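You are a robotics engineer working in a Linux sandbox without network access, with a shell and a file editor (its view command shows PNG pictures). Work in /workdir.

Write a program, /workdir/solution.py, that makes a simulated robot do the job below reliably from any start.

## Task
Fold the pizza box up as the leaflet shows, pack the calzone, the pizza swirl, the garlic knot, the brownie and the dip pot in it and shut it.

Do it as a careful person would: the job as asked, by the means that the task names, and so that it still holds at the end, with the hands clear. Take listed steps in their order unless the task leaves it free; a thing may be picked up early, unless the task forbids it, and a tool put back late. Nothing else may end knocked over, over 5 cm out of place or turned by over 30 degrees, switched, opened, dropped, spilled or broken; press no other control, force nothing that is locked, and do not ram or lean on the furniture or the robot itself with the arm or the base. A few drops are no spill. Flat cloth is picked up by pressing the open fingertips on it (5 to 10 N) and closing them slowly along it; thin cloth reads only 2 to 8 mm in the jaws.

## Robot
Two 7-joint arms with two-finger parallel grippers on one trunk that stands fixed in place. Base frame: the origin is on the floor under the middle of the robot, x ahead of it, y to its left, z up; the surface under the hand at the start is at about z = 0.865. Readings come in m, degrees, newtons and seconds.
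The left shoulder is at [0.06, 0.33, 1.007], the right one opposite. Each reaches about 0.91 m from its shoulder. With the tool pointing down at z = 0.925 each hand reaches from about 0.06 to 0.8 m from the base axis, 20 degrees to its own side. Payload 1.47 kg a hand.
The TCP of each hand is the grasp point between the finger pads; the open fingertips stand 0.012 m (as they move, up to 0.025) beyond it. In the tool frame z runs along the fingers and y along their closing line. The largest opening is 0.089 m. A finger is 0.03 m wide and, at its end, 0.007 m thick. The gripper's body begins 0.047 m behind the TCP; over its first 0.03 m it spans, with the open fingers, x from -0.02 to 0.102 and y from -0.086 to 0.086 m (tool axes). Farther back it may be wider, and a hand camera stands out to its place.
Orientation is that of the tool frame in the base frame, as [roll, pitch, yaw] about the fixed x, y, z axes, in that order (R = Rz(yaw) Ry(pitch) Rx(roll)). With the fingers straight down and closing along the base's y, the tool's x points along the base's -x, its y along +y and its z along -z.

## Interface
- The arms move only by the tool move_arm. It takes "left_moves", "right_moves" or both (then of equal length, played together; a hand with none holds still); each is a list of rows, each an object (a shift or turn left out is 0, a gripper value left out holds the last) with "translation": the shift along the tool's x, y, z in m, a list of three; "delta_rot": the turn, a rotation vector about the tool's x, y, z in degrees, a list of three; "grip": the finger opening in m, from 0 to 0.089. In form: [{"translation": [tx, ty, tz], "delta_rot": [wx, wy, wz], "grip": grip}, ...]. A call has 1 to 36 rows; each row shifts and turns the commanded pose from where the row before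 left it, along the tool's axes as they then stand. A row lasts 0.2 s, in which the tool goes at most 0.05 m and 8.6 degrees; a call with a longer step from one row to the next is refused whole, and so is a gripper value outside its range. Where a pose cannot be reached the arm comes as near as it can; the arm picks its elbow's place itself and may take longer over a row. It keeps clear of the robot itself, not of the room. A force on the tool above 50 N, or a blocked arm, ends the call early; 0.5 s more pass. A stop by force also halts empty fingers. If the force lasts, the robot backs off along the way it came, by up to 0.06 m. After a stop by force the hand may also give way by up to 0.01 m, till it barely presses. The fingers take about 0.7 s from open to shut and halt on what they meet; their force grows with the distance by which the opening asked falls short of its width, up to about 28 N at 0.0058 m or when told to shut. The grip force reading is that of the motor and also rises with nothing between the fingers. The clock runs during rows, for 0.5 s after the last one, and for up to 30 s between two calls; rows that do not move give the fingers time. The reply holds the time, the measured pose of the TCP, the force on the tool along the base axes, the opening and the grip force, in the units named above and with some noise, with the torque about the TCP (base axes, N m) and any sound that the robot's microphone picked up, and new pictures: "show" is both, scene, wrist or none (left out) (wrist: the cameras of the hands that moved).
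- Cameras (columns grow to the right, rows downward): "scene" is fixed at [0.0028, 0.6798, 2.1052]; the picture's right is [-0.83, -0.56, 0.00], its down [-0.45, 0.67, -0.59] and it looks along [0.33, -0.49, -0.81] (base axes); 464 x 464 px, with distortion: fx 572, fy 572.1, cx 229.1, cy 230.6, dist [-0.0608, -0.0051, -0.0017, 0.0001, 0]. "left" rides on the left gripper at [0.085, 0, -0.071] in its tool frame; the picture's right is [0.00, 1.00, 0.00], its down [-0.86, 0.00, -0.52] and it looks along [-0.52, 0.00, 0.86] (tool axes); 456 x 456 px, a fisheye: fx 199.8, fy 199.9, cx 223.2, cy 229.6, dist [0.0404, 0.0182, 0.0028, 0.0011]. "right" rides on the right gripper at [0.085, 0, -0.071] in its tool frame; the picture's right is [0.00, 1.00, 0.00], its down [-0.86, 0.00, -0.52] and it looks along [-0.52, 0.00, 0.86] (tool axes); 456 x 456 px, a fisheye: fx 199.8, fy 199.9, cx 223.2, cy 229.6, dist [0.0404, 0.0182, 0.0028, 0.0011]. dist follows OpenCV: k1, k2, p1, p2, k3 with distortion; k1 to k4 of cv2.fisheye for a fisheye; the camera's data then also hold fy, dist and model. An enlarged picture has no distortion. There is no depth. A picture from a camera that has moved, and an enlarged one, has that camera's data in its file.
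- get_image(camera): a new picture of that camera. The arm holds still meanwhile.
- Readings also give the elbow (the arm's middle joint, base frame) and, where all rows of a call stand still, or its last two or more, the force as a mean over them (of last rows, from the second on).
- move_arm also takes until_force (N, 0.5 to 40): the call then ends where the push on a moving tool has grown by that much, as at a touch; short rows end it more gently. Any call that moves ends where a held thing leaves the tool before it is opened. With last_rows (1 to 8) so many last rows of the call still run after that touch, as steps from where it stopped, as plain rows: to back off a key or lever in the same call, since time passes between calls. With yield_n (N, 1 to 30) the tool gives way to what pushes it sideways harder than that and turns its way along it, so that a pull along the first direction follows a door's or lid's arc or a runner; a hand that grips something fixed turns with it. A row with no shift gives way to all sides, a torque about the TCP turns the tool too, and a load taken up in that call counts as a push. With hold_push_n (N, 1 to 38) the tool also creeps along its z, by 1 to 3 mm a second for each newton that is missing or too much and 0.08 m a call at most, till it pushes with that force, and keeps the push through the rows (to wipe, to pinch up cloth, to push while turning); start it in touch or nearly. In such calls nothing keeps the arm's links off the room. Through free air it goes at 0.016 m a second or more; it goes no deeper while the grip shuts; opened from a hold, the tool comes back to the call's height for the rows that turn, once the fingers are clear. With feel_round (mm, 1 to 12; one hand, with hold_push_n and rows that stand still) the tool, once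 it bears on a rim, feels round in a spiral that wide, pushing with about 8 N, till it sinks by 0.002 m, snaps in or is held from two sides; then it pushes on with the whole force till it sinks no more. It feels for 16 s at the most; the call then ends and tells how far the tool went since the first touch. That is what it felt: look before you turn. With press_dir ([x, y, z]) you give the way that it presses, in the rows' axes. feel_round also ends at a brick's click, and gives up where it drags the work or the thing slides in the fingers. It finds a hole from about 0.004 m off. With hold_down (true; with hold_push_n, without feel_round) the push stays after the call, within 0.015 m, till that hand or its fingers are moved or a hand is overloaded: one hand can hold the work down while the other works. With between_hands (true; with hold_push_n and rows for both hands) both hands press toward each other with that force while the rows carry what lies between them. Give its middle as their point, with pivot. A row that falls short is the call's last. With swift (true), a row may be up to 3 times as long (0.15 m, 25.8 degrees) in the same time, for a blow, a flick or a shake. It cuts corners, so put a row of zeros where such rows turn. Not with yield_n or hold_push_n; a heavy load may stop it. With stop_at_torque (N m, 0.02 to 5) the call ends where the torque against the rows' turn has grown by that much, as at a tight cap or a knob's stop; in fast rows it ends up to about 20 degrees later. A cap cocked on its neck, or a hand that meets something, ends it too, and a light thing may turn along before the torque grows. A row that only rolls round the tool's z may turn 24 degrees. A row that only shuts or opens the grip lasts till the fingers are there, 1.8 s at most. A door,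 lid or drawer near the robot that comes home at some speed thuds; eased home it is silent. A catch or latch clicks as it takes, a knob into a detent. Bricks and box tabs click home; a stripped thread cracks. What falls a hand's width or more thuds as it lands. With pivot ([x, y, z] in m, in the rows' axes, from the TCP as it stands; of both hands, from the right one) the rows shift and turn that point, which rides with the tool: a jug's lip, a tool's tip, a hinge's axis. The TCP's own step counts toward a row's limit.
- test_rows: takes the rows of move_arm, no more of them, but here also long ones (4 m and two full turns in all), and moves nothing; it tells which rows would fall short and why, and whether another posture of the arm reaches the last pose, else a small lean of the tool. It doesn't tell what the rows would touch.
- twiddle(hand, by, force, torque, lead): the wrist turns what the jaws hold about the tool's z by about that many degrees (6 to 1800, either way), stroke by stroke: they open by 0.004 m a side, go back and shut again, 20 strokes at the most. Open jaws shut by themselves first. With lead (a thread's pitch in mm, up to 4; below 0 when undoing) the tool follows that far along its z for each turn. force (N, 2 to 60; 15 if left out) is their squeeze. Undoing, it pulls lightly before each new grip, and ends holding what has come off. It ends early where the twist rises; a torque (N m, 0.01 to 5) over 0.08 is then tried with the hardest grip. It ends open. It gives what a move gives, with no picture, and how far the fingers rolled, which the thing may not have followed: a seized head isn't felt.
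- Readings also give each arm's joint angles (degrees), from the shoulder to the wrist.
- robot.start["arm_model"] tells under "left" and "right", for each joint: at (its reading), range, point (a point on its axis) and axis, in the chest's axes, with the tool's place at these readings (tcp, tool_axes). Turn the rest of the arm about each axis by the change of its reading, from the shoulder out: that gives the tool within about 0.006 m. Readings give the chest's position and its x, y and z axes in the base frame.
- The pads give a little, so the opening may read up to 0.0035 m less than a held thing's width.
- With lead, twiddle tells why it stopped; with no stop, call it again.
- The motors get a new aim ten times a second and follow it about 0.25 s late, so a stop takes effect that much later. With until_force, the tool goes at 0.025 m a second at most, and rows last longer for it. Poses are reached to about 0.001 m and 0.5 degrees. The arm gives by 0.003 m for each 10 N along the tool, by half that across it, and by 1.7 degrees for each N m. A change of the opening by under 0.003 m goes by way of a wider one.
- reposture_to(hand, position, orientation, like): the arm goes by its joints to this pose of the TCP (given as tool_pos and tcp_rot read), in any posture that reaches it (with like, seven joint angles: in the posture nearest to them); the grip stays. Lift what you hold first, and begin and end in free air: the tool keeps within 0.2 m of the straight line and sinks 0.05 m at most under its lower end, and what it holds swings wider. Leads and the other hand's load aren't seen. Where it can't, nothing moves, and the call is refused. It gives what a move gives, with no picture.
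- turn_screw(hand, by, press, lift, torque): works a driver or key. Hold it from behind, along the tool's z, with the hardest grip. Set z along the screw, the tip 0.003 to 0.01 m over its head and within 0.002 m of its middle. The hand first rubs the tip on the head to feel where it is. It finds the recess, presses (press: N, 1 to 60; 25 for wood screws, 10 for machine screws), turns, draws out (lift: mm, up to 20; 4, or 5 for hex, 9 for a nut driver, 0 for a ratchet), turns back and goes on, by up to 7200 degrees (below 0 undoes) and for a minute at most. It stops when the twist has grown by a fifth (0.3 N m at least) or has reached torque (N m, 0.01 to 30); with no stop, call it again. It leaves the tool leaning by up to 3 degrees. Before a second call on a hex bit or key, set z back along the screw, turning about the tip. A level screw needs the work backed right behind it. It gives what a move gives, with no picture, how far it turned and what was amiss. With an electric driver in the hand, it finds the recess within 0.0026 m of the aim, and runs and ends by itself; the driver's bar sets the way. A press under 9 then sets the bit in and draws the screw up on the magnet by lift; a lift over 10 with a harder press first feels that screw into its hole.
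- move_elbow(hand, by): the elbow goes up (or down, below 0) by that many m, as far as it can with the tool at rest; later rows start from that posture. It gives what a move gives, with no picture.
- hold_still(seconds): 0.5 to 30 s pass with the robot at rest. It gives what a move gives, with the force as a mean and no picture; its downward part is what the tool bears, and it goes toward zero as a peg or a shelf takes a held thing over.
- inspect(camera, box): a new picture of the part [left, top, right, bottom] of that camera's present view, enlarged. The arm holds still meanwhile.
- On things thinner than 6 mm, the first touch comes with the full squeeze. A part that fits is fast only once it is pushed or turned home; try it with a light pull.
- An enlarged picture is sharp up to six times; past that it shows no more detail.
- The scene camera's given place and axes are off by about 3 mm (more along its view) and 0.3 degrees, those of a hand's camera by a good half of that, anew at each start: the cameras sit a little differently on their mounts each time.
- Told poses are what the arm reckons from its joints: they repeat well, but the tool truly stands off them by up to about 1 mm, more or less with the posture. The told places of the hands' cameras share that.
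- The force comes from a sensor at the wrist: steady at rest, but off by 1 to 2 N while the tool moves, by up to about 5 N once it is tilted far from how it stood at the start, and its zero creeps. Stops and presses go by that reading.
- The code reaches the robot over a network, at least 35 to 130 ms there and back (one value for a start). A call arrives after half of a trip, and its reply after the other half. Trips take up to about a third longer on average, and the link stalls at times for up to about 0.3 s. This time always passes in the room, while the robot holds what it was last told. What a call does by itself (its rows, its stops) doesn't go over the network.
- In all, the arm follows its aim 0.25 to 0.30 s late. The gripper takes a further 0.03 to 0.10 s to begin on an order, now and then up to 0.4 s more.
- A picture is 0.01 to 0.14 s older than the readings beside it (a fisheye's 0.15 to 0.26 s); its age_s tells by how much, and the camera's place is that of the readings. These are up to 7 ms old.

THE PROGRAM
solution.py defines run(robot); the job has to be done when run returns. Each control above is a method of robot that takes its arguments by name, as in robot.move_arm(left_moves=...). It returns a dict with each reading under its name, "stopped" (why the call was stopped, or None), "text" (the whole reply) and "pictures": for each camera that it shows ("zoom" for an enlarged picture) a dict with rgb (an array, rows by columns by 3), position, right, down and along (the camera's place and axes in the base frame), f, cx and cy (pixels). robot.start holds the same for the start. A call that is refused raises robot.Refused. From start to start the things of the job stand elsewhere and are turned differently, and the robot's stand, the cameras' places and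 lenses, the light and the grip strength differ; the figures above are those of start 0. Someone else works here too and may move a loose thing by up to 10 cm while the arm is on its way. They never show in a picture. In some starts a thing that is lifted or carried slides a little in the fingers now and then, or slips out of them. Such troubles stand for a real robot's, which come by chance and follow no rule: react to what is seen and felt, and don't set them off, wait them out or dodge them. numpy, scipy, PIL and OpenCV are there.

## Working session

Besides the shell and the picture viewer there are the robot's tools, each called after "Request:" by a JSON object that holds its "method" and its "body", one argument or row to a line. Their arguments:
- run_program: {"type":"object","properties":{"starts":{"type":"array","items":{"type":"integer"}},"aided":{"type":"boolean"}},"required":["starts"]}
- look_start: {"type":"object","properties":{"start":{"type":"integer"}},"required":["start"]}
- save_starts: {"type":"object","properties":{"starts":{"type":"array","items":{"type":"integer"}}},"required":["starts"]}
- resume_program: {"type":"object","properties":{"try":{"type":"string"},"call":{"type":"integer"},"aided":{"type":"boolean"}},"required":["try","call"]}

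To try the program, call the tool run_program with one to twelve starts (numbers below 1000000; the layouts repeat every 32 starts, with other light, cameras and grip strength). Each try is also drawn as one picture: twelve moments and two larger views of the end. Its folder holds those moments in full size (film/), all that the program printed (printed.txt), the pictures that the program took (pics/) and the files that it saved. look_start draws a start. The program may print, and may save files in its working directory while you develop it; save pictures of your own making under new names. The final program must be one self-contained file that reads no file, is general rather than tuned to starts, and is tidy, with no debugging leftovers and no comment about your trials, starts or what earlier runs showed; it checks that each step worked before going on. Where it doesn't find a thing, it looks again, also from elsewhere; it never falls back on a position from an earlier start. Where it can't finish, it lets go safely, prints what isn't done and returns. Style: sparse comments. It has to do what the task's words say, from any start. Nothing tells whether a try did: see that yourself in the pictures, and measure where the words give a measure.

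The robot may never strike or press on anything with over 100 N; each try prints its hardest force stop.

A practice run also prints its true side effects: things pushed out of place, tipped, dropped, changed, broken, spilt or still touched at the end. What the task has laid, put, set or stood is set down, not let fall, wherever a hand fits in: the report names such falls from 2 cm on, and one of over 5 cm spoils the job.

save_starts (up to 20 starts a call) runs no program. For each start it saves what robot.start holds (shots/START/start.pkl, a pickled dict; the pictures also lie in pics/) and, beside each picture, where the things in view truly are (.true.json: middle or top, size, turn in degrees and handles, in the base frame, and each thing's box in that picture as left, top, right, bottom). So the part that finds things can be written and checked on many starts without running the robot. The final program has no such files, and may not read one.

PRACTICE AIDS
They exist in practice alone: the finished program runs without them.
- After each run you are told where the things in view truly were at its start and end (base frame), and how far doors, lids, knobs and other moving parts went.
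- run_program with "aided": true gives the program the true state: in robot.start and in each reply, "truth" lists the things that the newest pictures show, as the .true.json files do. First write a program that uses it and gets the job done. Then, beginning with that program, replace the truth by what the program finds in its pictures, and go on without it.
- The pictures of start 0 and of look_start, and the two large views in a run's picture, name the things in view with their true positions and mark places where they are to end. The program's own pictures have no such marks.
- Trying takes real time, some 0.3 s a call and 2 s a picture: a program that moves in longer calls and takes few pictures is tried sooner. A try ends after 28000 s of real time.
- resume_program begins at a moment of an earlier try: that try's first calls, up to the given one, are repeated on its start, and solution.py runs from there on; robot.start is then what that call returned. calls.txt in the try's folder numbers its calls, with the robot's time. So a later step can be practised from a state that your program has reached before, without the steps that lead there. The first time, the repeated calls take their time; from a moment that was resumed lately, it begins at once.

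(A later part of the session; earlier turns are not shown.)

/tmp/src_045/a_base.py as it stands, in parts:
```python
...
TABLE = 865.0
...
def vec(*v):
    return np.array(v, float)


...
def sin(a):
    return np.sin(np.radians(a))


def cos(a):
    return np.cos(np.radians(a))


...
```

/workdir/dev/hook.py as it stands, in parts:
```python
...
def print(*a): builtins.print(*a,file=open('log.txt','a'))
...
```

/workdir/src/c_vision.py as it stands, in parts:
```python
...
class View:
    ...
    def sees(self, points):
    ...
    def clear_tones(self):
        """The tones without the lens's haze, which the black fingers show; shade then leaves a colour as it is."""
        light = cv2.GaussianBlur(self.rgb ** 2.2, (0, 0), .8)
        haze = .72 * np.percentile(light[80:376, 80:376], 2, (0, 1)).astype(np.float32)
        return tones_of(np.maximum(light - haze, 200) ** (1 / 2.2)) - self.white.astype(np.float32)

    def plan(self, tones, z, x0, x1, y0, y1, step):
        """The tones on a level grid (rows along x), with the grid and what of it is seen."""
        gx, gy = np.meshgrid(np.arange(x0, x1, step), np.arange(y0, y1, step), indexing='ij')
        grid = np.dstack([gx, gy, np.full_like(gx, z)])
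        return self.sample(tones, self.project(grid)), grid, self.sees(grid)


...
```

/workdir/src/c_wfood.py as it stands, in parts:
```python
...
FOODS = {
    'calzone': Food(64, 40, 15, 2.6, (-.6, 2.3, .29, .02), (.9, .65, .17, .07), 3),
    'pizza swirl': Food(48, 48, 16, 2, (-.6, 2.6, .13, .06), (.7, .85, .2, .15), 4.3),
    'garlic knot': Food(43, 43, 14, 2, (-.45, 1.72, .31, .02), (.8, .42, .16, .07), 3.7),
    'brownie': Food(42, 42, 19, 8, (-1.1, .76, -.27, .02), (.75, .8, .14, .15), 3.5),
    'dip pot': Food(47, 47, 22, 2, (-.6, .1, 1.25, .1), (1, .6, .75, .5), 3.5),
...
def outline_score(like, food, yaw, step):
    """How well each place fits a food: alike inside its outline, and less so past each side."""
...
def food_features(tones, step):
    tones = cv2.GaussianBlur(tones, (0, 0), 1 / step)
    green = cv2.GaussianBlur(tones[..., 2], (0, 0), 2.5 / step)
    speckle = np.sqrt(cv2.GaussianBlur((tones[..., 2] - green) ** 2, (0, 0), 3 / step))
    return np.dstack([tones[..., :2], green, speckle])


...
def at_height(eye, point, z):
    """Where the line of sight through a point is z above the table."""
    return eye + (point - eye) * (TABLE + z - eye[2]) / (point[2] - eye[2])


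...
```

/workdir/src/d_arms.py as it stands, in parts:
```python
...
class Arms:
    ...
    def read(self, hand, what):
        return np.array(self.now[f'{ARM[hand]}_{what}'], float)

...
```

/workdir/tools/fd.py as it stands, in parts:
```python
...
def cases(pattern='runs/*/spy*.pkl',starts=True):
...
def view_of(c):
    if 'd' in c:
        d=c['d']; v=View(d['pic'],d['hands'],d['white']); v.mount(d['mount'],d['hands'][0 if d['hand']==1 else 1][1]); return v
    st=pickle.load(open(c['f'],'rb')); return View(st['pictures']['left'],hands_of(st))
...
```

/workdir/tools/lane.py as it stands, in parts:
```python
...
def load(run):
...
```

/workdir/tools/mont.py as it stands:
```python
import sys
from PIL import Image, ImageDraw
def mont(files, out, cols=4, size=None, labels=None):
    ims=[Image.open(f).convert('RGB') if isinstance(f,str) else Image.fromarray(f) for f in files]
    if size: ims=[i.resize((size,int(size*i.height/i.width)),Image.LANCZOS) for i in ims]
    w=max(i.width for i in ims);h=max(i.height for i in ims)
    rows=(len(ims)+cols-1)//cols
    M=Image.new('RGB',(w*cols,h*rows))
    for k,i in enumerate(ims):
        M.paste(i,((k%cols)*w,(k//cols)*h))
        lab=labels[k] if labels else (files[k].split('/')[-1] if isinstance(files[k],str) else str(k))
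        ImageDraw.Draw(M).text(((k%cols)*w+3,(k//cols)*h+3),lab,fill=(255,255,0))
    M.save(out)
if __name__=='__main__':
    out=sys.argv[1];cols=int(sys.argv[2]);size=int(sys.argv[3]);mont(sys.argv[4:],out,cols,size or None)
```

```bash
cd /workdir && ./st 055_start49 13 40 240; ./st 055_start49 17 40 240
```

```text
== 13 pack the pizza swirl
#163 t424 L(-60,541,220)a(180,0,0)F(0,0,0)g60f0.2 box(2,-1,1) piz(68,223,21) wall97
#164 t425 R(-9,-236,200)a(-180,0,0)F(0,0,0)g60f0.1 box(2,-1,1) piz(68,223,21) wall97
#165 t428 R(-17,229,108)a(-180,0,0)F(0,0,0)g78f0.1 box(2,-1,1) piz(68,223,21)
SPY 166 dip0.78(0,-3) gar0.60(1,-1) bro0.55(7,-7)
AIM None
   CHECK FAILED
== 13 pack the pizza swirl
#167 t431 R(-11,-236,199)a(-180,0,0)F(0,1,0)g60f0.1 box(2,-1,1) piz(68,223,21) wall96
#168 t433 L(-59,352,184)a(180,0,0)F(0,0,1)g80f0.0 box(2,-1,1) piz(68,223,21) wall98
SPY 169 dip0.83(-1,0) gar0.76(-1,1) bro0.75(2,1) piz0.60(-1,2)
#170 t435 L(-60,536,219)a(180,0,0)F(0,0,1)g60f0.3 box(2,-1,1) piz(68,223,21) wall98
#171 t436 R(-11,-235,198)a(-180,0,0)F(0,0,0)g60f0.0 box(2,-1,1) piz(68,223,21) wall98
#172 t440 R(-19,225,105)a(-180,0,0)F(0,0,0)g78f0.1 box(2,-1,1) piz(68,223,21)
SPY 173 dip0.78(-1,-3) gar0.61(0,-2) bro0.53(5,-8)
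AIM None
   CHECK FAILED
== 13 pack the pizza swirl
#174 t443 R(-11,-237,198)a(-180,0,0)F(0,0,0)g60f0.0 box(2,-1,1) piz(68,223,21) wall95
#175 t446 L(-59,353,185)a(180,0,0)F(0,0,0)g80f0.0 box(2,-1,1) piz(68,223,21) wall97
SPY 176 dip0.83(-1,1) gar0.78(-1,3) bro0.76(2,3) piz0.68(-1,2)
#177 t449 L(-60,534,220)a(180,0,0)F(0,0,0)g60f0.1 box(2,-1,1) piz(68,223,21) wall97
#178 t450 R(-10,-235,199)a(-180,0,0)F(0,0,0)g60f0.1 box(2,-1,1) piz(68,223,21) wall102
#179 t453 R(-17,225,104)a(-180,0,0)F(0,0,0)g78f0.1 box(2,-1,1) piz(68,223,21)
SPY 180 dip0.77(-1,-2) gar0.59(0,-1) bro0.53(6,-7)
AIM None
   CHECK FAILED
== 14 pack the garlic knot
#181 t457 R(-10,-234,200)a(-180,0,0)F(0,0,0)g60f0.0 box(2,-1,1) gar(-13,237,23) wall103
#182 t458 L(-59,533,220)a(180,0,0)F(0,0,0)g60f0.1 box(2,-1,1) gar(-13,237,23) wall103
#183 t459 L(-60,533,220)a(180,0,0)F(0,0,0)g60f0.1 R(-10,-234,200)a(-180,0,0)F(0,0,0)g60f0.0 box(2,-1,1) gar(-13,237,23) wall103 REPOSTURE (-9,-28,0,120,0,89,-8)(-10,-28,1,121,0,88,-8)
#184 t462 L(-98,237,105)a(180,0,0)F(-1,0,0)g73f0.1 box(2,-1,1) gar(-13,237,23) wall103
SPY 185 gar0.76(-1,1) bro0.68(0,-2)
#186 t464 L(-13,239,72)a(180,0,0)F(0,0,0)g73f0.0 box(2,-1,1) gar(-13,237,23) wall103
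SPY 187 gar0.71(0,1) dip0.66(-2,-1) bro0.63(0,0) piz0.45(0,1)
AIM (array([-13.7, 237.5,  10.1]), (np.int64(180), 0, 0))
#188 t465 L(-13,238,42)a(180,0,0)F(-1,0,1)g56f0.1 box(2,-1,1) gar(-13,237,23) wall103
#189 t467 L(-13,238,15)a(180,0,0)F(0,0,0)g56f0.0 box(2,-1,1) gar(-13,237,23) wall103
#190 t469 L(-13,238,15)a(180,0,0)F(0,0,1)g40f1.4 box(2,-1,1) gar(-13,239,23) wall103
#191 t470 L(-13,238,14)a(180,0,0)F(0,0,1)g40f0.8 R(-10,-234,200)a(-180,0,0)F(0,0,0)g60f0.1 box(2,-1,1) gar(-13,239,23) wall103
== 17 see that all the food is in
#244 t538 L(-70,0,125)a(180,0,0)F(-1,0,0)g80 wt84 box(2,-1,1) wall103
GLANCE 6 [ 0.4 -0.4  0.4] 0.60
SPY 246 bro0.80(1,-1) dip0.79(-1,0) cal0.77(-2,1) gar0.75(0,2)
#247 t542 L(-58,350,186)a(180,0,0)F(0,0,0)g80 wt84 box(2,-1,1) wall103
SPY 248 piz0.66(-1,3)
#249 t544 L(-60,534,222)a(180,0,0)F(0,0,0)g60 wt84 bw29 box(2,-1,1) wall103
#250 t546 R(-10,-235,200)a(-180,0,0)F(0,0,0)g60 wt84 bw29 box(2,-1,1) wall102
#251 t549 R(-16,227,103)a(-180,0,0)F(0,1,0)g78 wt84 bw29 box(2,-1,1)
SPY 252
AIM None
   CHECK FAILED
== 17 see that all the food is in
#253 t552 L(-60,318,220)a(180,0,0)F(-1,0,0)g60 wt84 bw29 box(2,-1,1) d88(52) !! left hand out of reach, approached as far as the arm can: row 7 (row 7: the arm would meet the other arm; short by 0.007 m and 0.0 degrees)
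#254 t554 R(-70,0,126)a(-180,0,0)F(0,0,-1)g80 wt84 box(2,-1,1)
GLANCE 6 [ 0.4 -1.9  0.4] 0.68
SPY 256 dip0.78(-1,-2) gar0.63(0,0) cal0.61(-2,0) bro0.61(2,-3)
#257 t558 R(-9,-235,200)a(-180,0,0)F(0,-1,-1)g60 wt84 box(2,-1,1) wall103
#258 t559 L(-59,351,185)a(180,0,0)F(-1,0,0)g80 wt84 box(2,-1,1) wall103
SPY 259 piz0.64(-1,2)
#260 t562 L(-59,534,220)a(180,0,0)F(0,0,0)g60 wt84 bw29 box(2,-1,1) wall103
#261 t564 R(-9,-236,200)a(-180,0,0)F(0,0,-1)g60 wt84 bw29 box(2,-1,1) wall102
#262 t568 R(-17,224,105)a(-180,0,0)F(0,-1,0)g78 wt84 bw29 box(2,-1,1)
SPY 263
AIM None
   CHECK FAILED
== 17 see that all the food is in
#264 t571 L(-60,313,220)a(180,0,0)F(-1,0,0)g60 wt84 bw29 box(2,-1,1) d88(52)
#265 t573 R(-69,-1,125)a(-180,0,0)F(0,0,-1)g80 wt84 box(2,-1,1)
GLANCE 6 [ 0.4 -1.5  0.4] 0.66
SPY 267 dip0.79(-1,-2) bro0.71(2,-4) gar0.67(0,0) cal0.65(-2,0)
#268 t577 R(-9,-235,200)a(-180,0,0)F(0,0,0)g60 wt84 box(2,-1,1) wall104
#269 t579 L(-58,350,185)a(180,0,0)F(-1,0,0)g80 wt84 box(2,-1,1) wall104
SPY 270 piz0.65(-1,3)
#271 t581 L(-60,535,220)a(180,0,0)F(-1,0,0)g60 wt84 bw29 box(2,-1,1) wall104
#272 t583 R(-9,-236,200)a(-180,0,0)F(0,0,0)g60 wt84 bw29 box(2,-1,1) wall103
#273 t587 R(-17,225,105)a(-180,0,0)F(0,0,-1)g78 wt84 bw29 box(2,-1,1)
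SPY 274
AIM None
   CHECK FAILED
```

```bash
cd /workdir && cat tools/fe.py; cat tools/fm.py; cat tools/vt.py | head -40; ls runs/055_start49 | tr '\n' ' '
```

```text
"evaluate the food detector on all saved pictures"
exec(open('/workdir/tools/fd.py').read())
import multiprocessing as mp
src=open('/workdir/src/c_wfood.py').read(); TH=float(re.search(r'\[best\] < ([.\d]+)',src)[1]); exec(re.sub(r'\[best\] < [.\d]+','[best] < .2',src))
def one(c):
    cv2.setNumThreads(1); v=view_of(c); F=find_food(v,c['win'],c['support']); T=c['T']; o=[]
    for n,f in FOODS.items():
        vis=False
        if n in T:
            p=vec(*T[n]['centre'][:2],0)*1000+Z*(T[n]['foot_top_z'][0]*1000+f.height); w=c['win']; r=f.length/2+3
            ring=p+r*np.c_[cos(np.arange(0,360,30)),sin(np.arange(0,360,30)),np.zeros(12)]
            sup=p[2]-f.height-TABLE; q=at_height(v.eye,p,c['support']+f.height)
            vis=v.sees(ring).all() and w[0]+r<p[0]<w[1]-r and w[2]+r<p[1]<w[3]-r and np.linalg.norm((p-v.eye)[:2])<(140 if sup<8 else 260) and p[2]<TABLE+45
        if n in F:
            e=np.linalg.norm((F[n].point-q)[:2]) if n in T else 99
            per=180 if n=='calzone' else 90; dy=(F[n].yaw-T[n]['yaw']+per/2)%per-per/2 if n in T and f.shape>2 else 0
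            o.append((c['tag'],n,vis,F[n].match,e,dy,np.linalg.norm((F[n].point-v.eye)[:2])))
        elif vis: o.append((c['tag'],n,vis,0,0,0,0))
    return o
if __name__=='__main__':
    with mp.Pool(2) as p: R=sum(p.map(one,cases(*sys.argv[1:2])),[])
    for n in FOODS:
        V=[r for r in R if r[1]==n and r[2]]; good=[r for r in V if r[4]<9]; N=[r for r in good if r[6]<45]
        print(n,len(V),'score',np.percentile([r[3] for r in good],(0,5,50)),'err',np.percentile([r[4] for r in good],(50,95,100)),'near',np.percentile([r[4] for r in N],(50,95,100)),'yaw',np.percentile([abs(r[5]) for r in N],(50,100)))
        print('   low:',*[f'{r[0]}:{r[3]:.2f}' for r in sorted(good,key=lambda r:r[3])[:6] if r[3]<TH+.08])
        B=sorted([r for r in R if r[1]==n and r[4]>=9],key=lambda r:-r[3]); print('   false:',sum(r[3]>TH for r in B),*[f"{r[0]}:{r[3]:.2f}/{r[4]:.0f}{'V' if r[2] else ''}" for r in B[:7]])
"likelihood maps of some cases"
exec(open('/workdir/tools/fd.py').read())
C={c['tag']:c for c in cases()}; ims=[]
for t in sys.argv[1:]:
    c=C[t]; v=view_of(c); Fd=find_food(v,c['win'],c['support']); print(t,{k[:3]:round(float(f.match),2) for k,f in Fd.items()})
    tones,grid,seen=v.plan(v.clear_tones(),TABLE+c['support']+17,*c['win'],1.5); F=food_features(tones,1.5)
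    im=v.sample(v.rgb,v.project(grid)).astype(np.uint8).copy()
    for n,f in Fd.items():
        i=np.unravel_index(np.linalg.norm(grid[...,:2]-f.point[:2],axis=-1).argmin(),seen.shape); cv2.putText(im,n[0],(int(i[1])-4,int(i[0])+4),0,.5,(0,255,255))
    ims.append(im)
    for n,food in list(FOODS.items())[:4]:
        ims.append(np.dstack([(255*seen/(1+(((F-food.tone)/food.spread)**2).sum(-1)**2)).astype(np.uint8)]*3))
        if n in c['T']: p=top(c['T'],n); print('  ',n,F[np.linalg.norm(grid[...,:2]-p[:2],axis=-1)<15].mean(0))
mont(ims,'/workdir/view/m.png',5,260)
import sys,pickle,time,json,glob
sys.path.insert(0,'/workdir/tools')
from mont import mont
import numpy as np
np.set_printoptions(precision=2,suppress=True,linewidth=200)
for f in sorted(glob.glob('/workdir/src/[a-c]_*.py')): exec(compile(open(f).read(),f,'exec'))
def hands_of(r):
    return [(vec(*r[a+'_tool_pos'])*1000,Rotation.from_euler('xyz',r[a+'_tcp_rot'],degrees=True).as_matrix(),r[a+'_finger_gap']*1000) for a in ('left','right')]
def truth(i):
    T={}
    for c in ['scene','left','right']:
        for t in json.load(open(f'/workdir/shots/{i}/pics/000_{c}.true.json'))['things']: T[t['name']]=t
    return T
def tpose(b): return vec(b['centre'][0]*1000,b['centre'][1]*1000,(b['yaw']+180)%180-90)
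def draw(view,angles,pose,k=2,col=(255,0,0),im=None):
    if im is None: im=cv2.resize(view.rgb.astype(np.uint8),None,fx=k,fy=k,interpolation=cv2.INTER_CUBIC)
    p,_=visible_edges(angles,to_local(pose,view.eye)); p=to_world(pose,p); ok=view.sees(p[:,2])
    for q,o in zip(view.project(p),ok):
        for u in q[::2]: cv2.circle(im,tuple(int(round(x)) for x in (u+.5)*k-.5),1,col if o else (0,0,255),-1)
    return im
calls.txt film film.png joints.pkl log.txt look007.pkl look019.pkl look026.pkl look038.pkl look051.pkl look064.pkl look071.pkl look076.pkl look089.pkl look101.pkl look113.pkl look120.pkl look134.pkl pics printed.txt solution.py spy137.pkl spy140.pkl spy142.pkl spy144.pkl spy146.pkl spy162.pkl spy166.pkl spy169.pkl spy173.pkl spy176.pkl spy180.pkl spy185.pkl spy187.pkl spy202.pkl spy206.pkl spy208.pkl spy223.pkl spy226.pkl spy228.pkl spy243.pkl spy246.pkl spy248.pkl spy252.pkl spy256.pkl spy259.pkl spy263.pkl spy267.pkl spy270.pkl spy274.pkl 
```

```bash
cd /workdir && cat tools/fd.py; time python3 tools/fe.py 2>&1 | cut -c1-330
```

```text
"food data: every saved picture with truth"
exec(open('/workdir/tools/vt.py').read())
import glob
LAY=pickle.load(open('/workdir/dev/layouts.pkl','rb'))
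def cases(pattern='runs/*/spy*.pkl',starts=True):
    out=[]
    for f in sorted(glob.glob('/workdir/'+pattern)):
        d=pickle.load(open(f,'rb')); s=int(f.split('_start')[1].split('/')[0]); fe=LAY[s%32][1]
        if 'pizza box' not in d['T']: continue
        a=dict(zip(('middle','support','span'),d['a'])); a.update(d['k']); m=a['middle']; sp=a.get('span',150)
        out.append(dict(tag=f[14:-4].replace('_start','/').replace('/spy','.'),s=s,d=d,support=a.get('support',12),win=(max(m[0]-sp,fe-10),min(m[0]+sp,fe+330),m[1]-sp,m[1]+sp),T=d['T']))
    if starts:
      for f in sorted(glob.glob('/workdir/shots/*/start.pkl')):
        i=int(f.split('/')[-2]); T=truth(i); L=LAY[i%32]
        out.append(dict(tag=f'S{i}',s=i,f=f,support=12,win=(L[1]-10,L[1]+330,L[3]-100,L[3]+440),T=T))
    return out
def view_of(c):
    if 'd' in c:
        d=c['d']; v=View(d['pic'],d['hands'],d['white']); v.mount(d['mount'],d['hands'][0 if d['hand']==1 else 1][1]); return v
    st=pickle.load(open(c['f'],'rb')); return View(st['pictures']['left'],hands_of(st))
def top(T,n): return vec(*T[n]['centre'])*1000+Z*{'calzone':4,'pizza swirl':7,'garlic knot':3,'brownie':9,'dip pot':11}[n]
calzone 325 score [0.5  0.56 0.72] err [2.96 6.57 8.73] near [2.45 4.96 6.  ] yaw [1.  3.5]
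   low: 045/0.300:0.50
   false: 6 S29:0.77/10V S55:0.70/11V S51:0.68/9V 055/49.142:0.68/15V S10:0.64/13V S30:0.58/160 045/12.163:0.37/11
pizza swirl 291 score [0.27 0.46 0.65] err [2.03 5.13 8.53] near [1.27 2.62 5.18] yaw [0. 0.]
   low: 049/27.183:0.27 049/27.192:0.27 055/49.274:0.35 055/49.173:0.38 055/49.252:0.38 055/49.180:0.38
   false: 10 049/22.148:0.74/10 055/49.140:0.65/11 055/43.133:0.63/12 S25:0.59/11V S26:0.59/12V 055/45.134:0.58/11 055/24.133:0.52/11
garlic knot 292 score [0.43 0.62 0.72] err [1.65 4.05 7.21] near [1.13 2.75 3.01] yaw [0. 0.]
   low: 049/38.247:0.43 049/38.201:0.43 049/38.223:0.43 049/38.244:0.45
   false: 0
brownie 335 score [0.57 0.64 0.74] err [2.3  6.06 8.62] near [1.67 3.67 4.53] yaw [1.  5.5]
   low:
   false: 20 055/45.216:0.77/9V 049/38.129:0.61/17V 049/34.164:0.60/18 045/30.162:0.60/9V 049/27.198:0.60/11 049/0.178:0.59/10 045/0.205:0.59/11
dip pot 282 score [0.59 0.75 0.81] err [1.67 3.82 5.84] near [1.43 2.2  2.57] yaw [0. 0.]
   low:
   false: 0 049/34.187:0.35/10 045/0.183:0.27/9 055/42.143:0.24/30
real	2m6.267s
user	3m36.641s
sys	0m3.651s
```

```bash
cd /workdir && python3 tools/fm.py 055/49.166 055/49.173 049/27.183 049/38.247 055/49.169
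```

```text
055/49.166 {'dip': 0.78, 'gar': 0.6, 'bro': 0.55}
   calzone [nan nan nan nan]
   pizza swirl [-0.44  2.1  -0.02  0.13]
   garlic knot [-0.01  1.69  0.31  0.02]
   brownie [-0.6   0.67 -0.19  0.01]
055/49.173 {'dip': 0.78, 'gar': 0.61, 'bro': 0.53}
   calzone [nan nan nan nan]
   pizza swirl [-0.38  2.14 -0.01  0.13]
   garlic knot [-0.02  1.69  0.31  0.02]
   brownie [-0.59  0.67 -0.2   0.01]
049/27.183 {'cal': 0.53}
   calzone [-0.18  2.04  0.25  0.02]
   pizza swirl [-0.54  2.13 -0.    0.12]
   garlic knot [nan nan nan nan]
   brownie [nan nan nan nan]
049/38.247 {'dip': 0.81, 'bro': 0.74, 'cal': 0.52, 'piz': 0.43, 'gar': 0.43}
   calzone [-0.57  2.17  0.25  0.02]
   pizza swirl [-0.76  2.24 -0.01  0.11]
   garlic knot [-0.54  1.64  0.27  0.02]
   brownie [-1.17  0.57 -0.26  0.04]
055/49.169 {'dip': 0.83, 'gar': 0.76, 'bro': 0.74, 'piz': 0.6}
   calzone [nan nan nan nan]
   pizza swirl [-0.47  2.64  0.17  0.05]
   garlic knot [-0.17  1.79  0.33  0.01]
   brownie [-1.01  0.87 -0.21  0.02]/workdir/tools/fm.py:13: RuntimeWarning: Mean of empty slice.
  if n in c['T']: p=top(c['T'],n); print('  ',n,F[np.linalg.norm(grid[...,:2]-p[:2],axis=-1)<15].mean(0))
numpy/_core/_methods.py:136: RuntimeWarning: invalid value encountered in divide
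  ret = um.true_divide(
```

View /workdir/view/m.png

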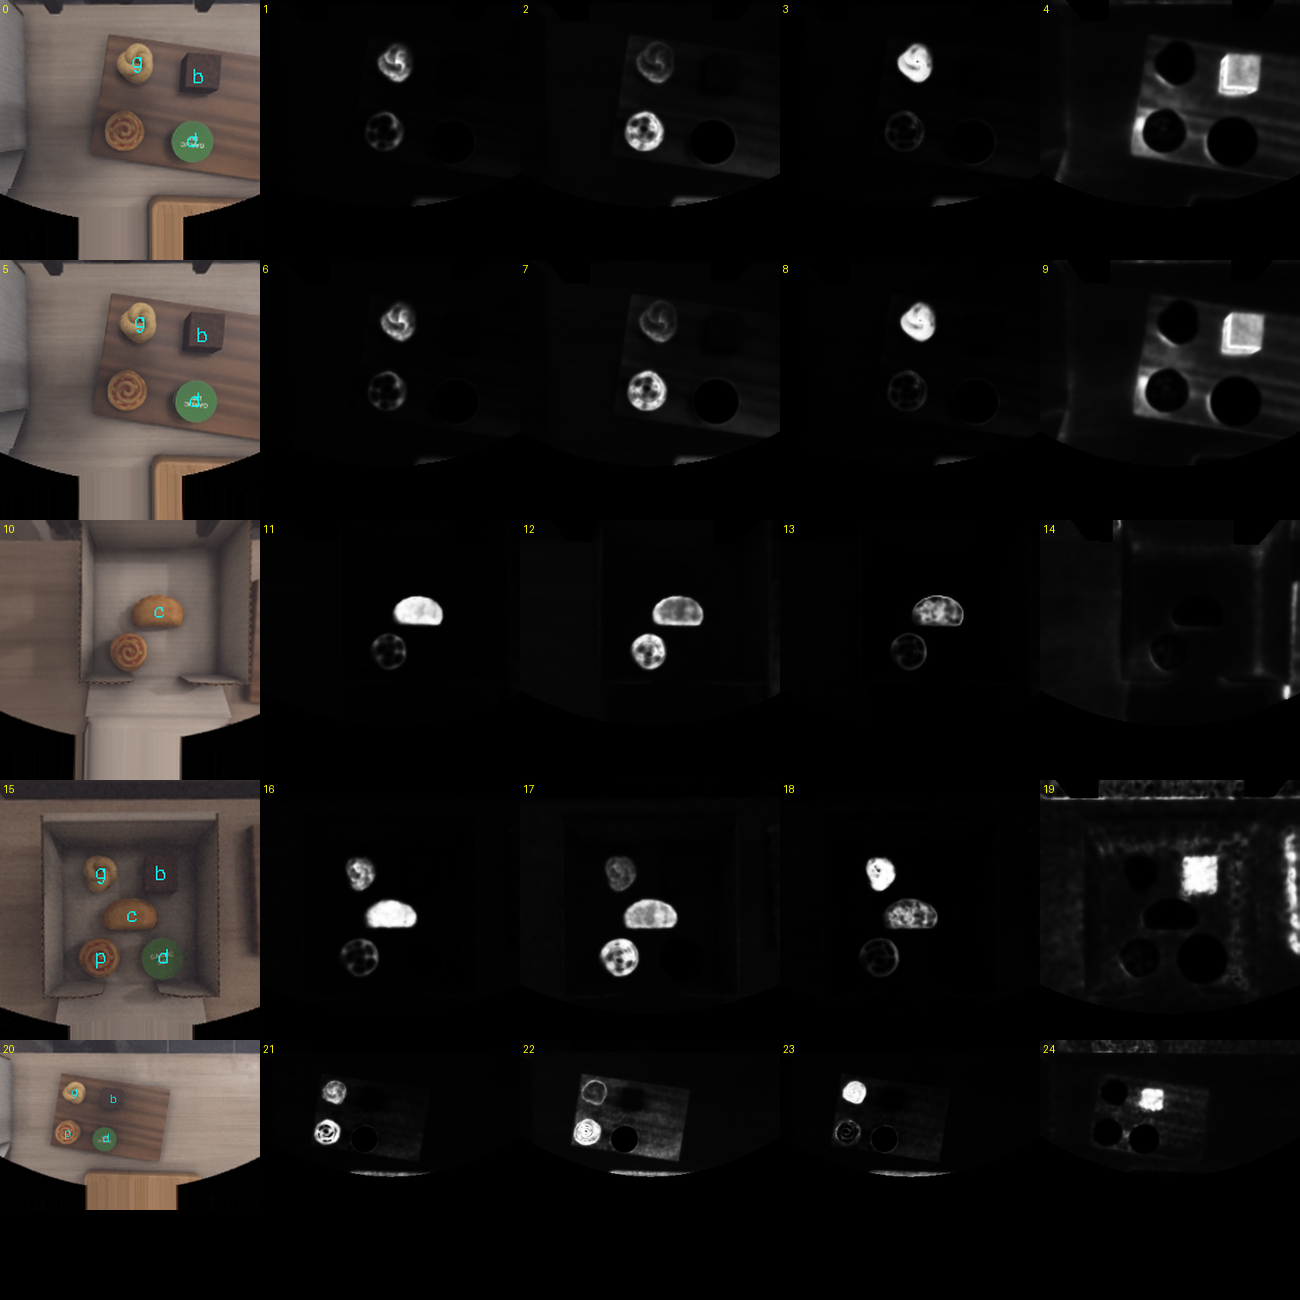

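```bash
cd /workdir && nproc && cat > tools/fc.py <<'E'
"cache plan tones of all food cases"
exec(open('/workdir/tools/fd.py').read())
import multiprocessing as mp
def one(c):
    cv2.setNumThreads(1); v=view_of(c); T=c['T']
    tones,grid,seen=v.plan(v.clear_tones(),TABLE+c['support']+17,*c['win'],1.5); o={}
    for n,f in FOODS.items():
        if n in T:
            p=vec(*T[n]['centre'][:2],0)*1000+Z*(T[n]['foot_top_z'][0]*1000+f.height); w=c['win']; r=f.length/2+3
            ring=p+r*np.c_[cos(np.arange(0,360,30)),sin(np.arange(0,360,30)),np.zeros(12)]
            sup=p[2]-f.height-TABLE; q=at_height(v.eye,p,c['support']+17)
            vis=v.sees(ring).all() and w[0]+r<p[0]<w[1]-r and w[2]+r<p[1]<w[3]-r and np.linalg.norm((p-v.eye)[:2])<(140 if sup<8 else 260) and p[2]<TABLE+45
            o[n]=dict(q=q,vis=bool(vis),yaw=T[n]['yaw'],dist=np.linalg.norm(p-v.eye),off=np.linalg.norm((p-v.eye)[:2]),sup=sup)
    return dict(tag=c['tag'],tones=tones.astype(np.float16),origin=grid[0,0],seen=seen,foods=o,eye=v.eye)
if __name__=='__main__':
    with mp.Pool(2) as p: R=p.map(one,cases())
    pickle.dump(R,open('/workdir/dev/foodcache.pkl','wb')); print(len(R))
E
python3 tools/fc.py; ls -la dev/foodcache.pkl
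cat > /tmp/s.py <<'E'
exec(open('/workdir/tools/vt.py').read())
R=pickle.load(open('/workdir/dev/foodcache.pkl','rb'))
from PIL import Image,ImageDraw
D={n:[] for n in FOODS}
for c in R:
    F=food_features(c['tones'].astype(np.float32),1.5); gx,gy=np.meshgrid(np.arange(F.shape[0])*1.5+c['origin'][0],np.arange(F.shape[1])*1.5+c['origin'][1],indexing='ij')
    for n,t in c['foods'].items():
        if t['vis']:
            m=np.hypot(gx-t['q'][0],gy-t['q'][1])<14
            if m.any(): D[n].append([*F[m].mean(0),*F[m].std(0),t['dist'],t['sup']])
for n,d in D.items():
    d=np.array(d); print(n,len(d),FOODS[n].tone,FOODS[n].spread)
    for lab,m in (('near',d[:,8]<200),('mid',(d[:,8]>=200)&(d[:,8]<260)),('far',d[:,8]>=260)):
        print('  ',lab,m.sum(),*[np.percentile(d[m,i],(0,5,50,95,100)) for i in range(4)],'sd',np.median(d[m,4:8],0))
E
python3 /tmp/s.py
```

```text
2
596
-rw-r--r-- 1 agent agent 168774792 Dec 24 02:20 dev/foodcache.pkl
calzone 325 (-0.6, 2.3, 0.29, 0.02) (0.9, 0.65, 0.17, 0.07)
   near 236 [-0.88 -0.71 -0.55 -0.34 -0.08] [2.06 2.18 2.31 2.42 2.45] [0.18 0.27 0.31 0.34 0.36] [0.01 0.01 0.01 0.02 0.03] sd [0.1  0.15 0.02 0.01]
   mid 29 [-0.74 -0.72 -0.54 -0.33 -0.31] [2.2  2.21 2.29 2.4  2.41] [0.27 0.27 0.31 0.34 0.34] [0.01 0.01 0.01 0.02 0.02] sd [0.14 0.14 0.02 0.01]
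   far 60 [-0.59 -0.53 -0.4  -0.24 -0.18] [2.22 2.26 2.39 2.48 2.54] [0.28 0.3  0.34 0.38 0.4 ] [0.01 0.01 0.01 0.01 0.01] sd [0.14 0.14 0.02 0.  ]
pizza swirl 291 (-0.6, 2.6, 0.13, 0.06) (0.7, 0.85, 0.2, 0.15)
   near 158 [-1.07 -0.93 -0.74 -0.41 -0.33] [2.07 2.15 2.52 2.79 2.9 ] [-0.02 -0.    0.09  0.15  0.2 ] [0.07 0.09 0.11 0.14 0.14] sd [0.14 0.29 0.08 0.03]
   mid 59 [-1.05 -0.96 -0.77 -0.49 -0.4 ] [1.92 2.16 2.49 2.74 2.8 ] [-0.01  0.    0.08  0.14  0.14] [0.05 0.07 0.09 0.11 0.12] sd [0.13 0.29 0.08 0.02]
   far 74 [-0.92 -0.83 -0.58 -0.44 -0.36] [2.32 2.39 2.66 2.79 2.85] [0.06 0.07 0.17 0.21 0.23] [0.01 0.01 0.04 0.07 0.07] sd [0.1  0.26 0.05 0.01]
garlic knot 292 (-0.45, 1.72, 0.31, 0.02) (0.8, 0.42, 0.16, 0.07)
   near 84 [-0.69 -0.64 -0.44 -0.18 -0.03] [1.63 1.67 1.76 1.81 1.86] [0.26 0.28 0.31 0.35 0.37] [0.01 0.01 0.02 0.02 0.03] sd [0.18 0.13 0.01 0.  ]
   mid 130 [-0.77 -0.72 -0.53 -0.36 -0.13] [1.65 1.67 1.75 1.83 1.86] [0.26 0.28 0.31 0.33 0.35] [0.01 0.01 0.02 0.02 0.03] sd [0.15 0.11 0.01 0.  ]
   far 78 [-0.74 -0.57 -0.31 -0.18 -0.1 ] [1.7  1.72 1.8  1.84 1.88] [0.28 0.3  0.34 0.38 0.4 ] [0.01 0.01 0.01 0.02 0.02] sd [0.12 0.1  0.02 0.  ]
brownie 335 (-1.1, 0.76, -0.27, 0.02) (0.75, 0.8, 0.14, 0.15)
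   near 166 [-1.51 -1.35 -1.14 -0.85 -0.57] [0.6  0.64 0.78 0.92 0.97] [-0.31 -0.29 -0.24 -0.2  -0.18] [0.01 0.01 0.02 0.03 0.05] sd [0.03 0.08 0.01 0.  ]
   mid 109 [-1.45 -1.41 -1.22 -1.03 -0.68] [0.55 0.58 0.76 0.93 1.01] [-0.29 -0.28 -0.24 -0.22 -0.21] [0.01 0.01 0.02 0.04 0.04] sd [0.04 0.07 0.02 0.  ]
   far 60 [-1.3  -1.18 -1.11 -0.97 -0.86] [0.63 0.67 0.95 1.07 1.17] [-0.27 -0.27 -0.24 -0.21 -0.19] [0.01 0.01 0.01 0.02 0.03] sd [0.02 0.07 0.02 0.  ]
dip pot 282 (-0.6, 0.1, 1.25, 0.1) (1, 0.6, 0.75, 0.5)
   near 185 [-0.89 -0.81 -0.63 -0.32 -0.08] [-0.05  0.04  0.11  0.16  0.18] [0.62 0.96 1.21 1.33 1.37] [0.05 0.09 0.13 0.16 0.18] sd [0.18 0.03 0.25 0.04]
   mid 45 [-0.9  -0.86 -0.69 -0.52 -0.51] [0.05 0.1  0.12 0.16 0.18] [1.08 1.17 1.24 1.33 1.36] [0.1  0.1  0.12 0.14 0.14] sd [0.18 0.03 0.26 0.03]
   far 52 [-0.74 -0.65 -0.58 -0.45 -0.39] [0.06 0.1  0.14 0.18 0.21] [0.91 1.15 1.24 1.34 1.37] [0.04 0.05 0.07 0.12 0.12] sd [0.15 0.03 0.22 0.01]
```

```bash
cd /workdir && cat > tools/fo.py <<'E'
"margin of one food's colour model on the cache"
exec(open('/workdir/tools/vt.py').read())
import multiprocessing as mp
R=pickle.load(open('/workdir/dev/foodcache.pkl','rb'))
def feats(tones,step,g=2.5,w=1,s=3):
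    t=cv2.GaussianBlur(tones,(0,0),1/step); green=cv2.GaussianBlur(t[...,2],(0,0),g/step)
    fine=cv2.GaussianBlur(t[...,2],(0,0),2.5/step)
    sp=np.sqrt(cv2.GaussianBlur((t[...,2]-fine)**2,(0,0),s/step)); tw=cv2.GaussianBlur(tones,(0,0),w/step)
    return np.dstack([tw[...,:2],green,sp])
def ev(a):
    cv2.setNumThreads(1); name,tone,spread,fk=a; food=FOODS[name]; T,Fa,Ot=[],[],[]
    for c in R:
        F=feats(c['tones'].astype(np.float32),1.5,**fk); like=(c['seen']/(1+(((F-tone)/spread)**2).sum(-1)**2)).astype(np.float32)
        yaws=range(0,180 if food.length>food.width else 90 if food.shape>2 else 1,30)
        t=c['foods'].get(name)
        if t and food.shape>2: yaws=[t['yaw'],*yaws]
        S=np.max([outline_score(like,food,y,1.5) for y in yaws],0)*c['seen']
        gx,gy=np.meshgrid(np.arange(F.shape[0])*1.5+c['origin'][0],np.arange(F.shape[1])*1.5+c['origin'][1],indexing='ij')
        free=np.ones_like(c['seen']); other=~free
        for n,u in c['foods'].items():
            d=np.hypot(gx-u['q'][0],gy-u['q'][1])
            if n==name:
                if u['vis']: T.append((S[d<12].max(),c['tag']))
                free&=d>36
            else: other|=d<30
        if t is None and len(c['foods'])<2: continue
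        Fa.append(((S*free*~other).max(),c['tag'])); 
        if t is not None: Ot.append(((S*free*other).max(),c['tag']))
    T.sort(); Fa.sort(reverse=True); Ot.sort(reverse=True); f=lambda L:' '.join(f'{s:.2f}' for s,_ in L[:3])
    return f"{name[:3]} {tone} {spread} {fk}\n   true {f(T)} 5%{T[len(T)//20][0]:.2f} med{T[len(T)//2][0]:.2f} {T[0][1]}| false {f(Fa)} 5%{Fa[len(Fa)//20][0]:.2f} {Fa[0][1]} {Fa[1][1]}| other {f(Ot)} 5%{Ot[len(Ot)//20][0]:.2f}"
def run(L):
    with mp.Pool(2) as p:
        for r in p.imap(ev,L): print(r,flush=True)
E
cat > /tmp/s.py <<'E'
exec(open('/workdir/tools/fo.py').read())
n='pizza swirl'
run([(n,FOODS[n].tone,FOODS[n].spread,{}),
(n,(-.7,2.5,.08,.09),(.8,.85,.25,.15),{}),
(n,(-.7,2.5,.08,.09),(.8,.85,.2,.15),dict(g=4)),
(n,(-.7,2.55,.09,.09),(.8,.85,.22,.15),dict(g=4,w=2)),
(n,(-.7,2.55,.09,.1),(.8,.9,.22,.12),dict(g=3.5,w=2)),
(n,(-.7,2.6,.09,.1),(1,1,.22,.15),dict(g=3.5,w=2)),
])
E
time python3 /tmp/s.py
```

```text
piz (-0.6, 2.6, 0.13, 0.06) (0.7, 0.85, 0.2, 0.15) {}
   true 0.27 0.27 0.35 5%0.45 med0.65 049/27.183| false 0.36 0.36 0.30 5%0.21 S30 S72| other 0.37 0.34 0.33 5%0.29
piz (-0.7, 2.5, 0.08, 0.09) (0.8, 0.85, 0.25, 0.15) {}
   true 0.12 0.24 0.25 5%0.32 med0.68 S2| false 0.33 0.32 0.30 5%0.20 S30 S1| other 0.30 0.28 0.28 5%0.24
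piz (-0.7, 2.5, 0.08, 0.09) (0.8, 0.85, 0.2, 0.15) {'g': 4}
   true 0.13 0.19 0.20 5%0.29 med0.69 S2| false 0.32 0.31 0.29 5%0.19 S30 S1| other 0.25 0.23 0.23 5%0.19
piz (-0.7, 2.55, 0.09, 0.09) (0.8, 0.85, 0.22, 0.15) {'g': 4, 'w': 2}
   true 0.24 0.25 0.26 5%0.32 med0.71 S21| false 0.30 0.29 0.27 5%0.17 S30 S1| other 0.28 0.26 0.26 5%0.22
piz (-0.7, 2.55, 0.09, 0.1) (0.8, 0.9, 0.22, 0.12) {'g': 3.5, 'w': 2}
   true 0.18 0.19 0.20 5%0.25 med0.68 S28| false 0.20 0.20 0.19 5%0.12 S30 S1| other 0.22 0.20 0.20 5%0.16
piz (-0.7, 2.6, 0.09, 0.1) (1, 1, 0.22, 0.15) {'g': 3.5, 'w': 2}
   true 0.24 0.25 0.28 5%0.34 med0.71 S28| false 0.28 0.28 0.28 5%0.18 S30 S1| other 0.27 0.25 0.24 5%0.20
real	0m29.582s
user	0m56.828s
sys	0m1.118s
```

```bash
cd /workdir && cat > /tmp/s.py <<'E'
exec(open('/workdir/tools/fo.py').read())
M=np.array([[1/3,1/3,1/3],[3,0,-3],[-1.5,3,-1.5]]); Mi=np.linalg.inv(M)
def lin(t,s,gam=2.2): return (np.log(cv2.GaussianBlur(np.exp(gam*t@Mi.T).astype(np.float32),(0,0),s/1.5))/gam)@M.T
D={n:[] for n in FOODS}
for c in R[::2]:
    t=c['tones'].astype(np.float32); F=feats(t,1.5); L=lin(t,2.5); L1=lin(t,2.5,1); F=np.dstack([F[...,1],F[...,2],F[...,2]+F[...,3],L[...,1:],L1[...,1:]])
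    gx,gy=np.meshgrid(np.arange(F.shape[0])*1.5+c['origin'][0],np.arange(F.shape[1])*1.5+c['origin'][1],indexing='ij')
    for n,t in c['foods'].items():
        if t['vis']:
            m=np.hypot(gx-t['q'][0],gy-t['q'][1])<14
            if m.any(): D[n].append([*F[m].mean(0),*F[m].std(0),t['dist']])
for n in list(FOODS)[:3]:
    d=np.array(D[n]); print(n)
    for i,k in enumerate('warm green g+s Lwarm Lgreen 1warm 1green'.split()):
        print('  ',k,*[np.percentile(d[m,i],(0,5,50,95,100)) for m in (d[:,-1]<260,d[:,-1]>=260)],'sd',np.median(d[:,7+i]).round(2))
E
time python3 /tmp/s.py
```

```text
calzone
   warm [2.14 2.18 2.3  2.42 2.44] [2.22 2.24 2.38 2.46 2.48] sd 0.14
   green [0.26 0.27 0.31 0.34 0.36] [0.28 0.29 0.34 0.38 0.39] sd 0.02
   g+s [0.28 0.29 0.32 0.35 0.37] [0.29 0.3  0.35 0.39 0.39] sd 0.02
   Lwarm [2.11 2.17 2.29 2.4  2.42] [2.2  2.23 2.37 2.45 2.46] sd 0.12
   Lgreen [0.26 0.28 0.31 0.34 0.36] [0.28 0.29 0.34 0.38 0.39] sd 0.02
   1warm [2.11 2.17 2.29 2.41 2.42] [2.21 2.24 2.37 2.45 2.47] sd 0.12
   1green [0.26 0.28 0.31 0.34 0.36] [0.28 0.29 0.34 0.38 0.39] sd 0.02
pizza swirl
   warm [1.95 2.18 2.49 2.75 2.9 ] [2.38 2.41 2.65 2.81 2.85] sd 0.28
   green [-0.01  0.02  0.08  0.14  0.18] [0.07 0.08 0.16 0.21 0.23] sd 0.07
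   g+s [0.07 0.13 0.19 0.23 0.27] [0.14 0.14 0.2  0.23 0.25] sd 0.06
   Lwarm [1.94 2.15 2.41 2.57 2.64] [2.31 2.34 2.59 2.73 2.78] sd 0.11
   Lgreen [-0.    0.05  0.12  0.17  0.19] [0.08 0.09 0.16 0.21 0.23] sd 0.06
   1warm [1.95 2.17 2.46 2.67 2.76] [2.35 2.38 2.62 2.75 2.8 ] sd 0.11
   1green [-0.    0.03  0.1   0.15  0.18] [0.08 0.08 0.16 0.21 0.23] sd 0.07
garlic knot
   warm [1.63 1.67 1.75 1.81 1.85] [1.7  1.72 1.8  1.83 1.84] sd 0.11
   green [0.27 0.28 0.31 0.34 0.36] [0.28 0.31 0.34 0.38 0.4 ] sd 0.01
   g+s [0.29 0.29 0.32 0.36 0.38] [0.3  0.32 0.35 0.39 0.41] sd 0.01
   Lwarm [1.6  1.64 1.72 1.79 1.81] [1.67 1.7  1.78 1.81 1.83] sd 0.07
   Lgreen [0.26 0.27 0.31 0.34 0.36] [0.28 0.31 0.33 0.38 0.4 ] sd 0.01
   1warm [1.61 1.65 1.73 1.8  1.83] [1.68 1.71 1.79 1.82 1.83] sd 0.07
   1green [0.26 0.28 0.31 0.34 0.36] [0.28 0.31 0.34 0.38 0.4 ] sd 0.02
real	0m2.309s
user	0m2.273s
sys	0m0.227s
```

```bash
cd /workdir && cat > tools/fopt.py <<'E'
exec(open('/workdir/tools/fo.py').read())
from scipy.optimize import minimize
def prep(c,name,fk):
    F=feats(c['tones'].astype(np.float32),1.5,**fk)
    if fk.get('w')==2.01: F[...,2]+=F[...,3]
    gx,gy=np.meshgrid(np.arange(F.shape[0])*1.5+c['origin'][0],np.arange(F.shape[1])*1.5+c['origin'][1],indexing='ij')
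    free=c['seen'].copy(); near=None; other=np.zeros_like(free); t=c['foods'].get(name)
    for n,u in c['foods'].items():
        d=np.hypot(gx-u['q'][0],gy-u['q'][1])
        if n==name:
            if u['vis']: near=d<12
            free&=d>36
        else: other|=d<30
    if t is None and len(c['foods'])<2: free[:]=False
    if t is None: free&=~other
    return F,c['seen'],near,free&~other,free&other,c['tag']
def scores(P,name,tone,spread):
    food=FOODS[name]; o=[]
    for F,seen,near,bg,oth,_ in P:
        like=(seen/(1+(((F-tone.astype(np.float32))/spread.astype(np.float32))**2).sum(-1)**2)).astype(np.float32); S=outline_score(like,food,0,1.5)
        o.append((S[near].max() if near is not None else 1,(S*bg).max(),(S*oth).max()))
    return np.array(o)
def obj(o):
    soft=lambda v,k=.03:k*np.log(np.exp(v/k).sum())
    return soft(-o[:,0])+soft(np.r_[o[:,1],o[:,2]-.15])
def opt(a):
    cv2.setNumThreads(1); name,tone,spread,fk=a; P=[prep(c,name,fk) for c in R]; x=np.r_[tone,np.log(spread)]; keep=set()
    sc=np.array([.2,.15,.04,.03,.25,.25,.25,.25])
    for it in range(3):
        o=scores(P,name,x[:4],np.exp(x[4:])); keep|=set(np.argsort(o[:,0])[:14])|set(np.argsort(-o[:,1])[:8])|set(np.argsort(-o[:,2])[:4])
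        Q=[P[i] for i in keep]; x=minimize(lambda x:obj(scores(Q,name,x[:4],np.exp(x[4:]))),x,method='Nelder-Mead',options=dict(maxfev=130,initial_simplex=np.r_[[x],x+np.diag(sc)])).x
    o=scores(P,name,x[:4],np.exp(x[4:]))
    return f"{name} {fk} {x[:4]} {np.exp(x[4:])} true {np.percentile(o[o[:,0]<1,0],(0,1,5,50))} bg {np.percentile(o[:,1],(100,99,95))} other {np.percentile(o[:,2],(100,99,95))}"
if __name__=='__main__':
    n='pizza swirl'; f=FOODS[n]
    with mp.Pool(2) as p:
        for r in p.imap(opt,[(n,(-.65,2.55,.11,.07),(.8,.9,.23,.17),{}),(n,(-.65,2.55,.11,.07),(.8,.9,.23,.17),dict(g=3.5,w=2)),(n,(-.65,2.55,.18,.07),(.8,.9,.2,.17),dict(g=3,w=2.01)),(n,(-.65,2.55,.11,.07),(.8,.9,.23,.17),dict(g=3.5,w=1))]): print(r,flush=True)
E
time python3 tools/fopt.py
```

```text
pizza swirl {} [-0.5   2.82  0.07  0.09] [0.75 1.12 0.49 0.12] true [0.39 0.42 0.45 0.63] bg [0.21 0.17 0.13] other [0.33 0.32 0.3 ]
pizza swirl {'g': 3.5, 'w': 2} [-0.51  2.86  0.07  0.09] [0.72 1.26 0.49 0.12] true [0.39 0.41 0.46 0.64] bg [0.22 0.17 0.14] other [0.33 0.32 0.3 ]
Still running in the background as job /tmp/bash_jobs.1000/e78db4cf19d1 (pid 11029).
```

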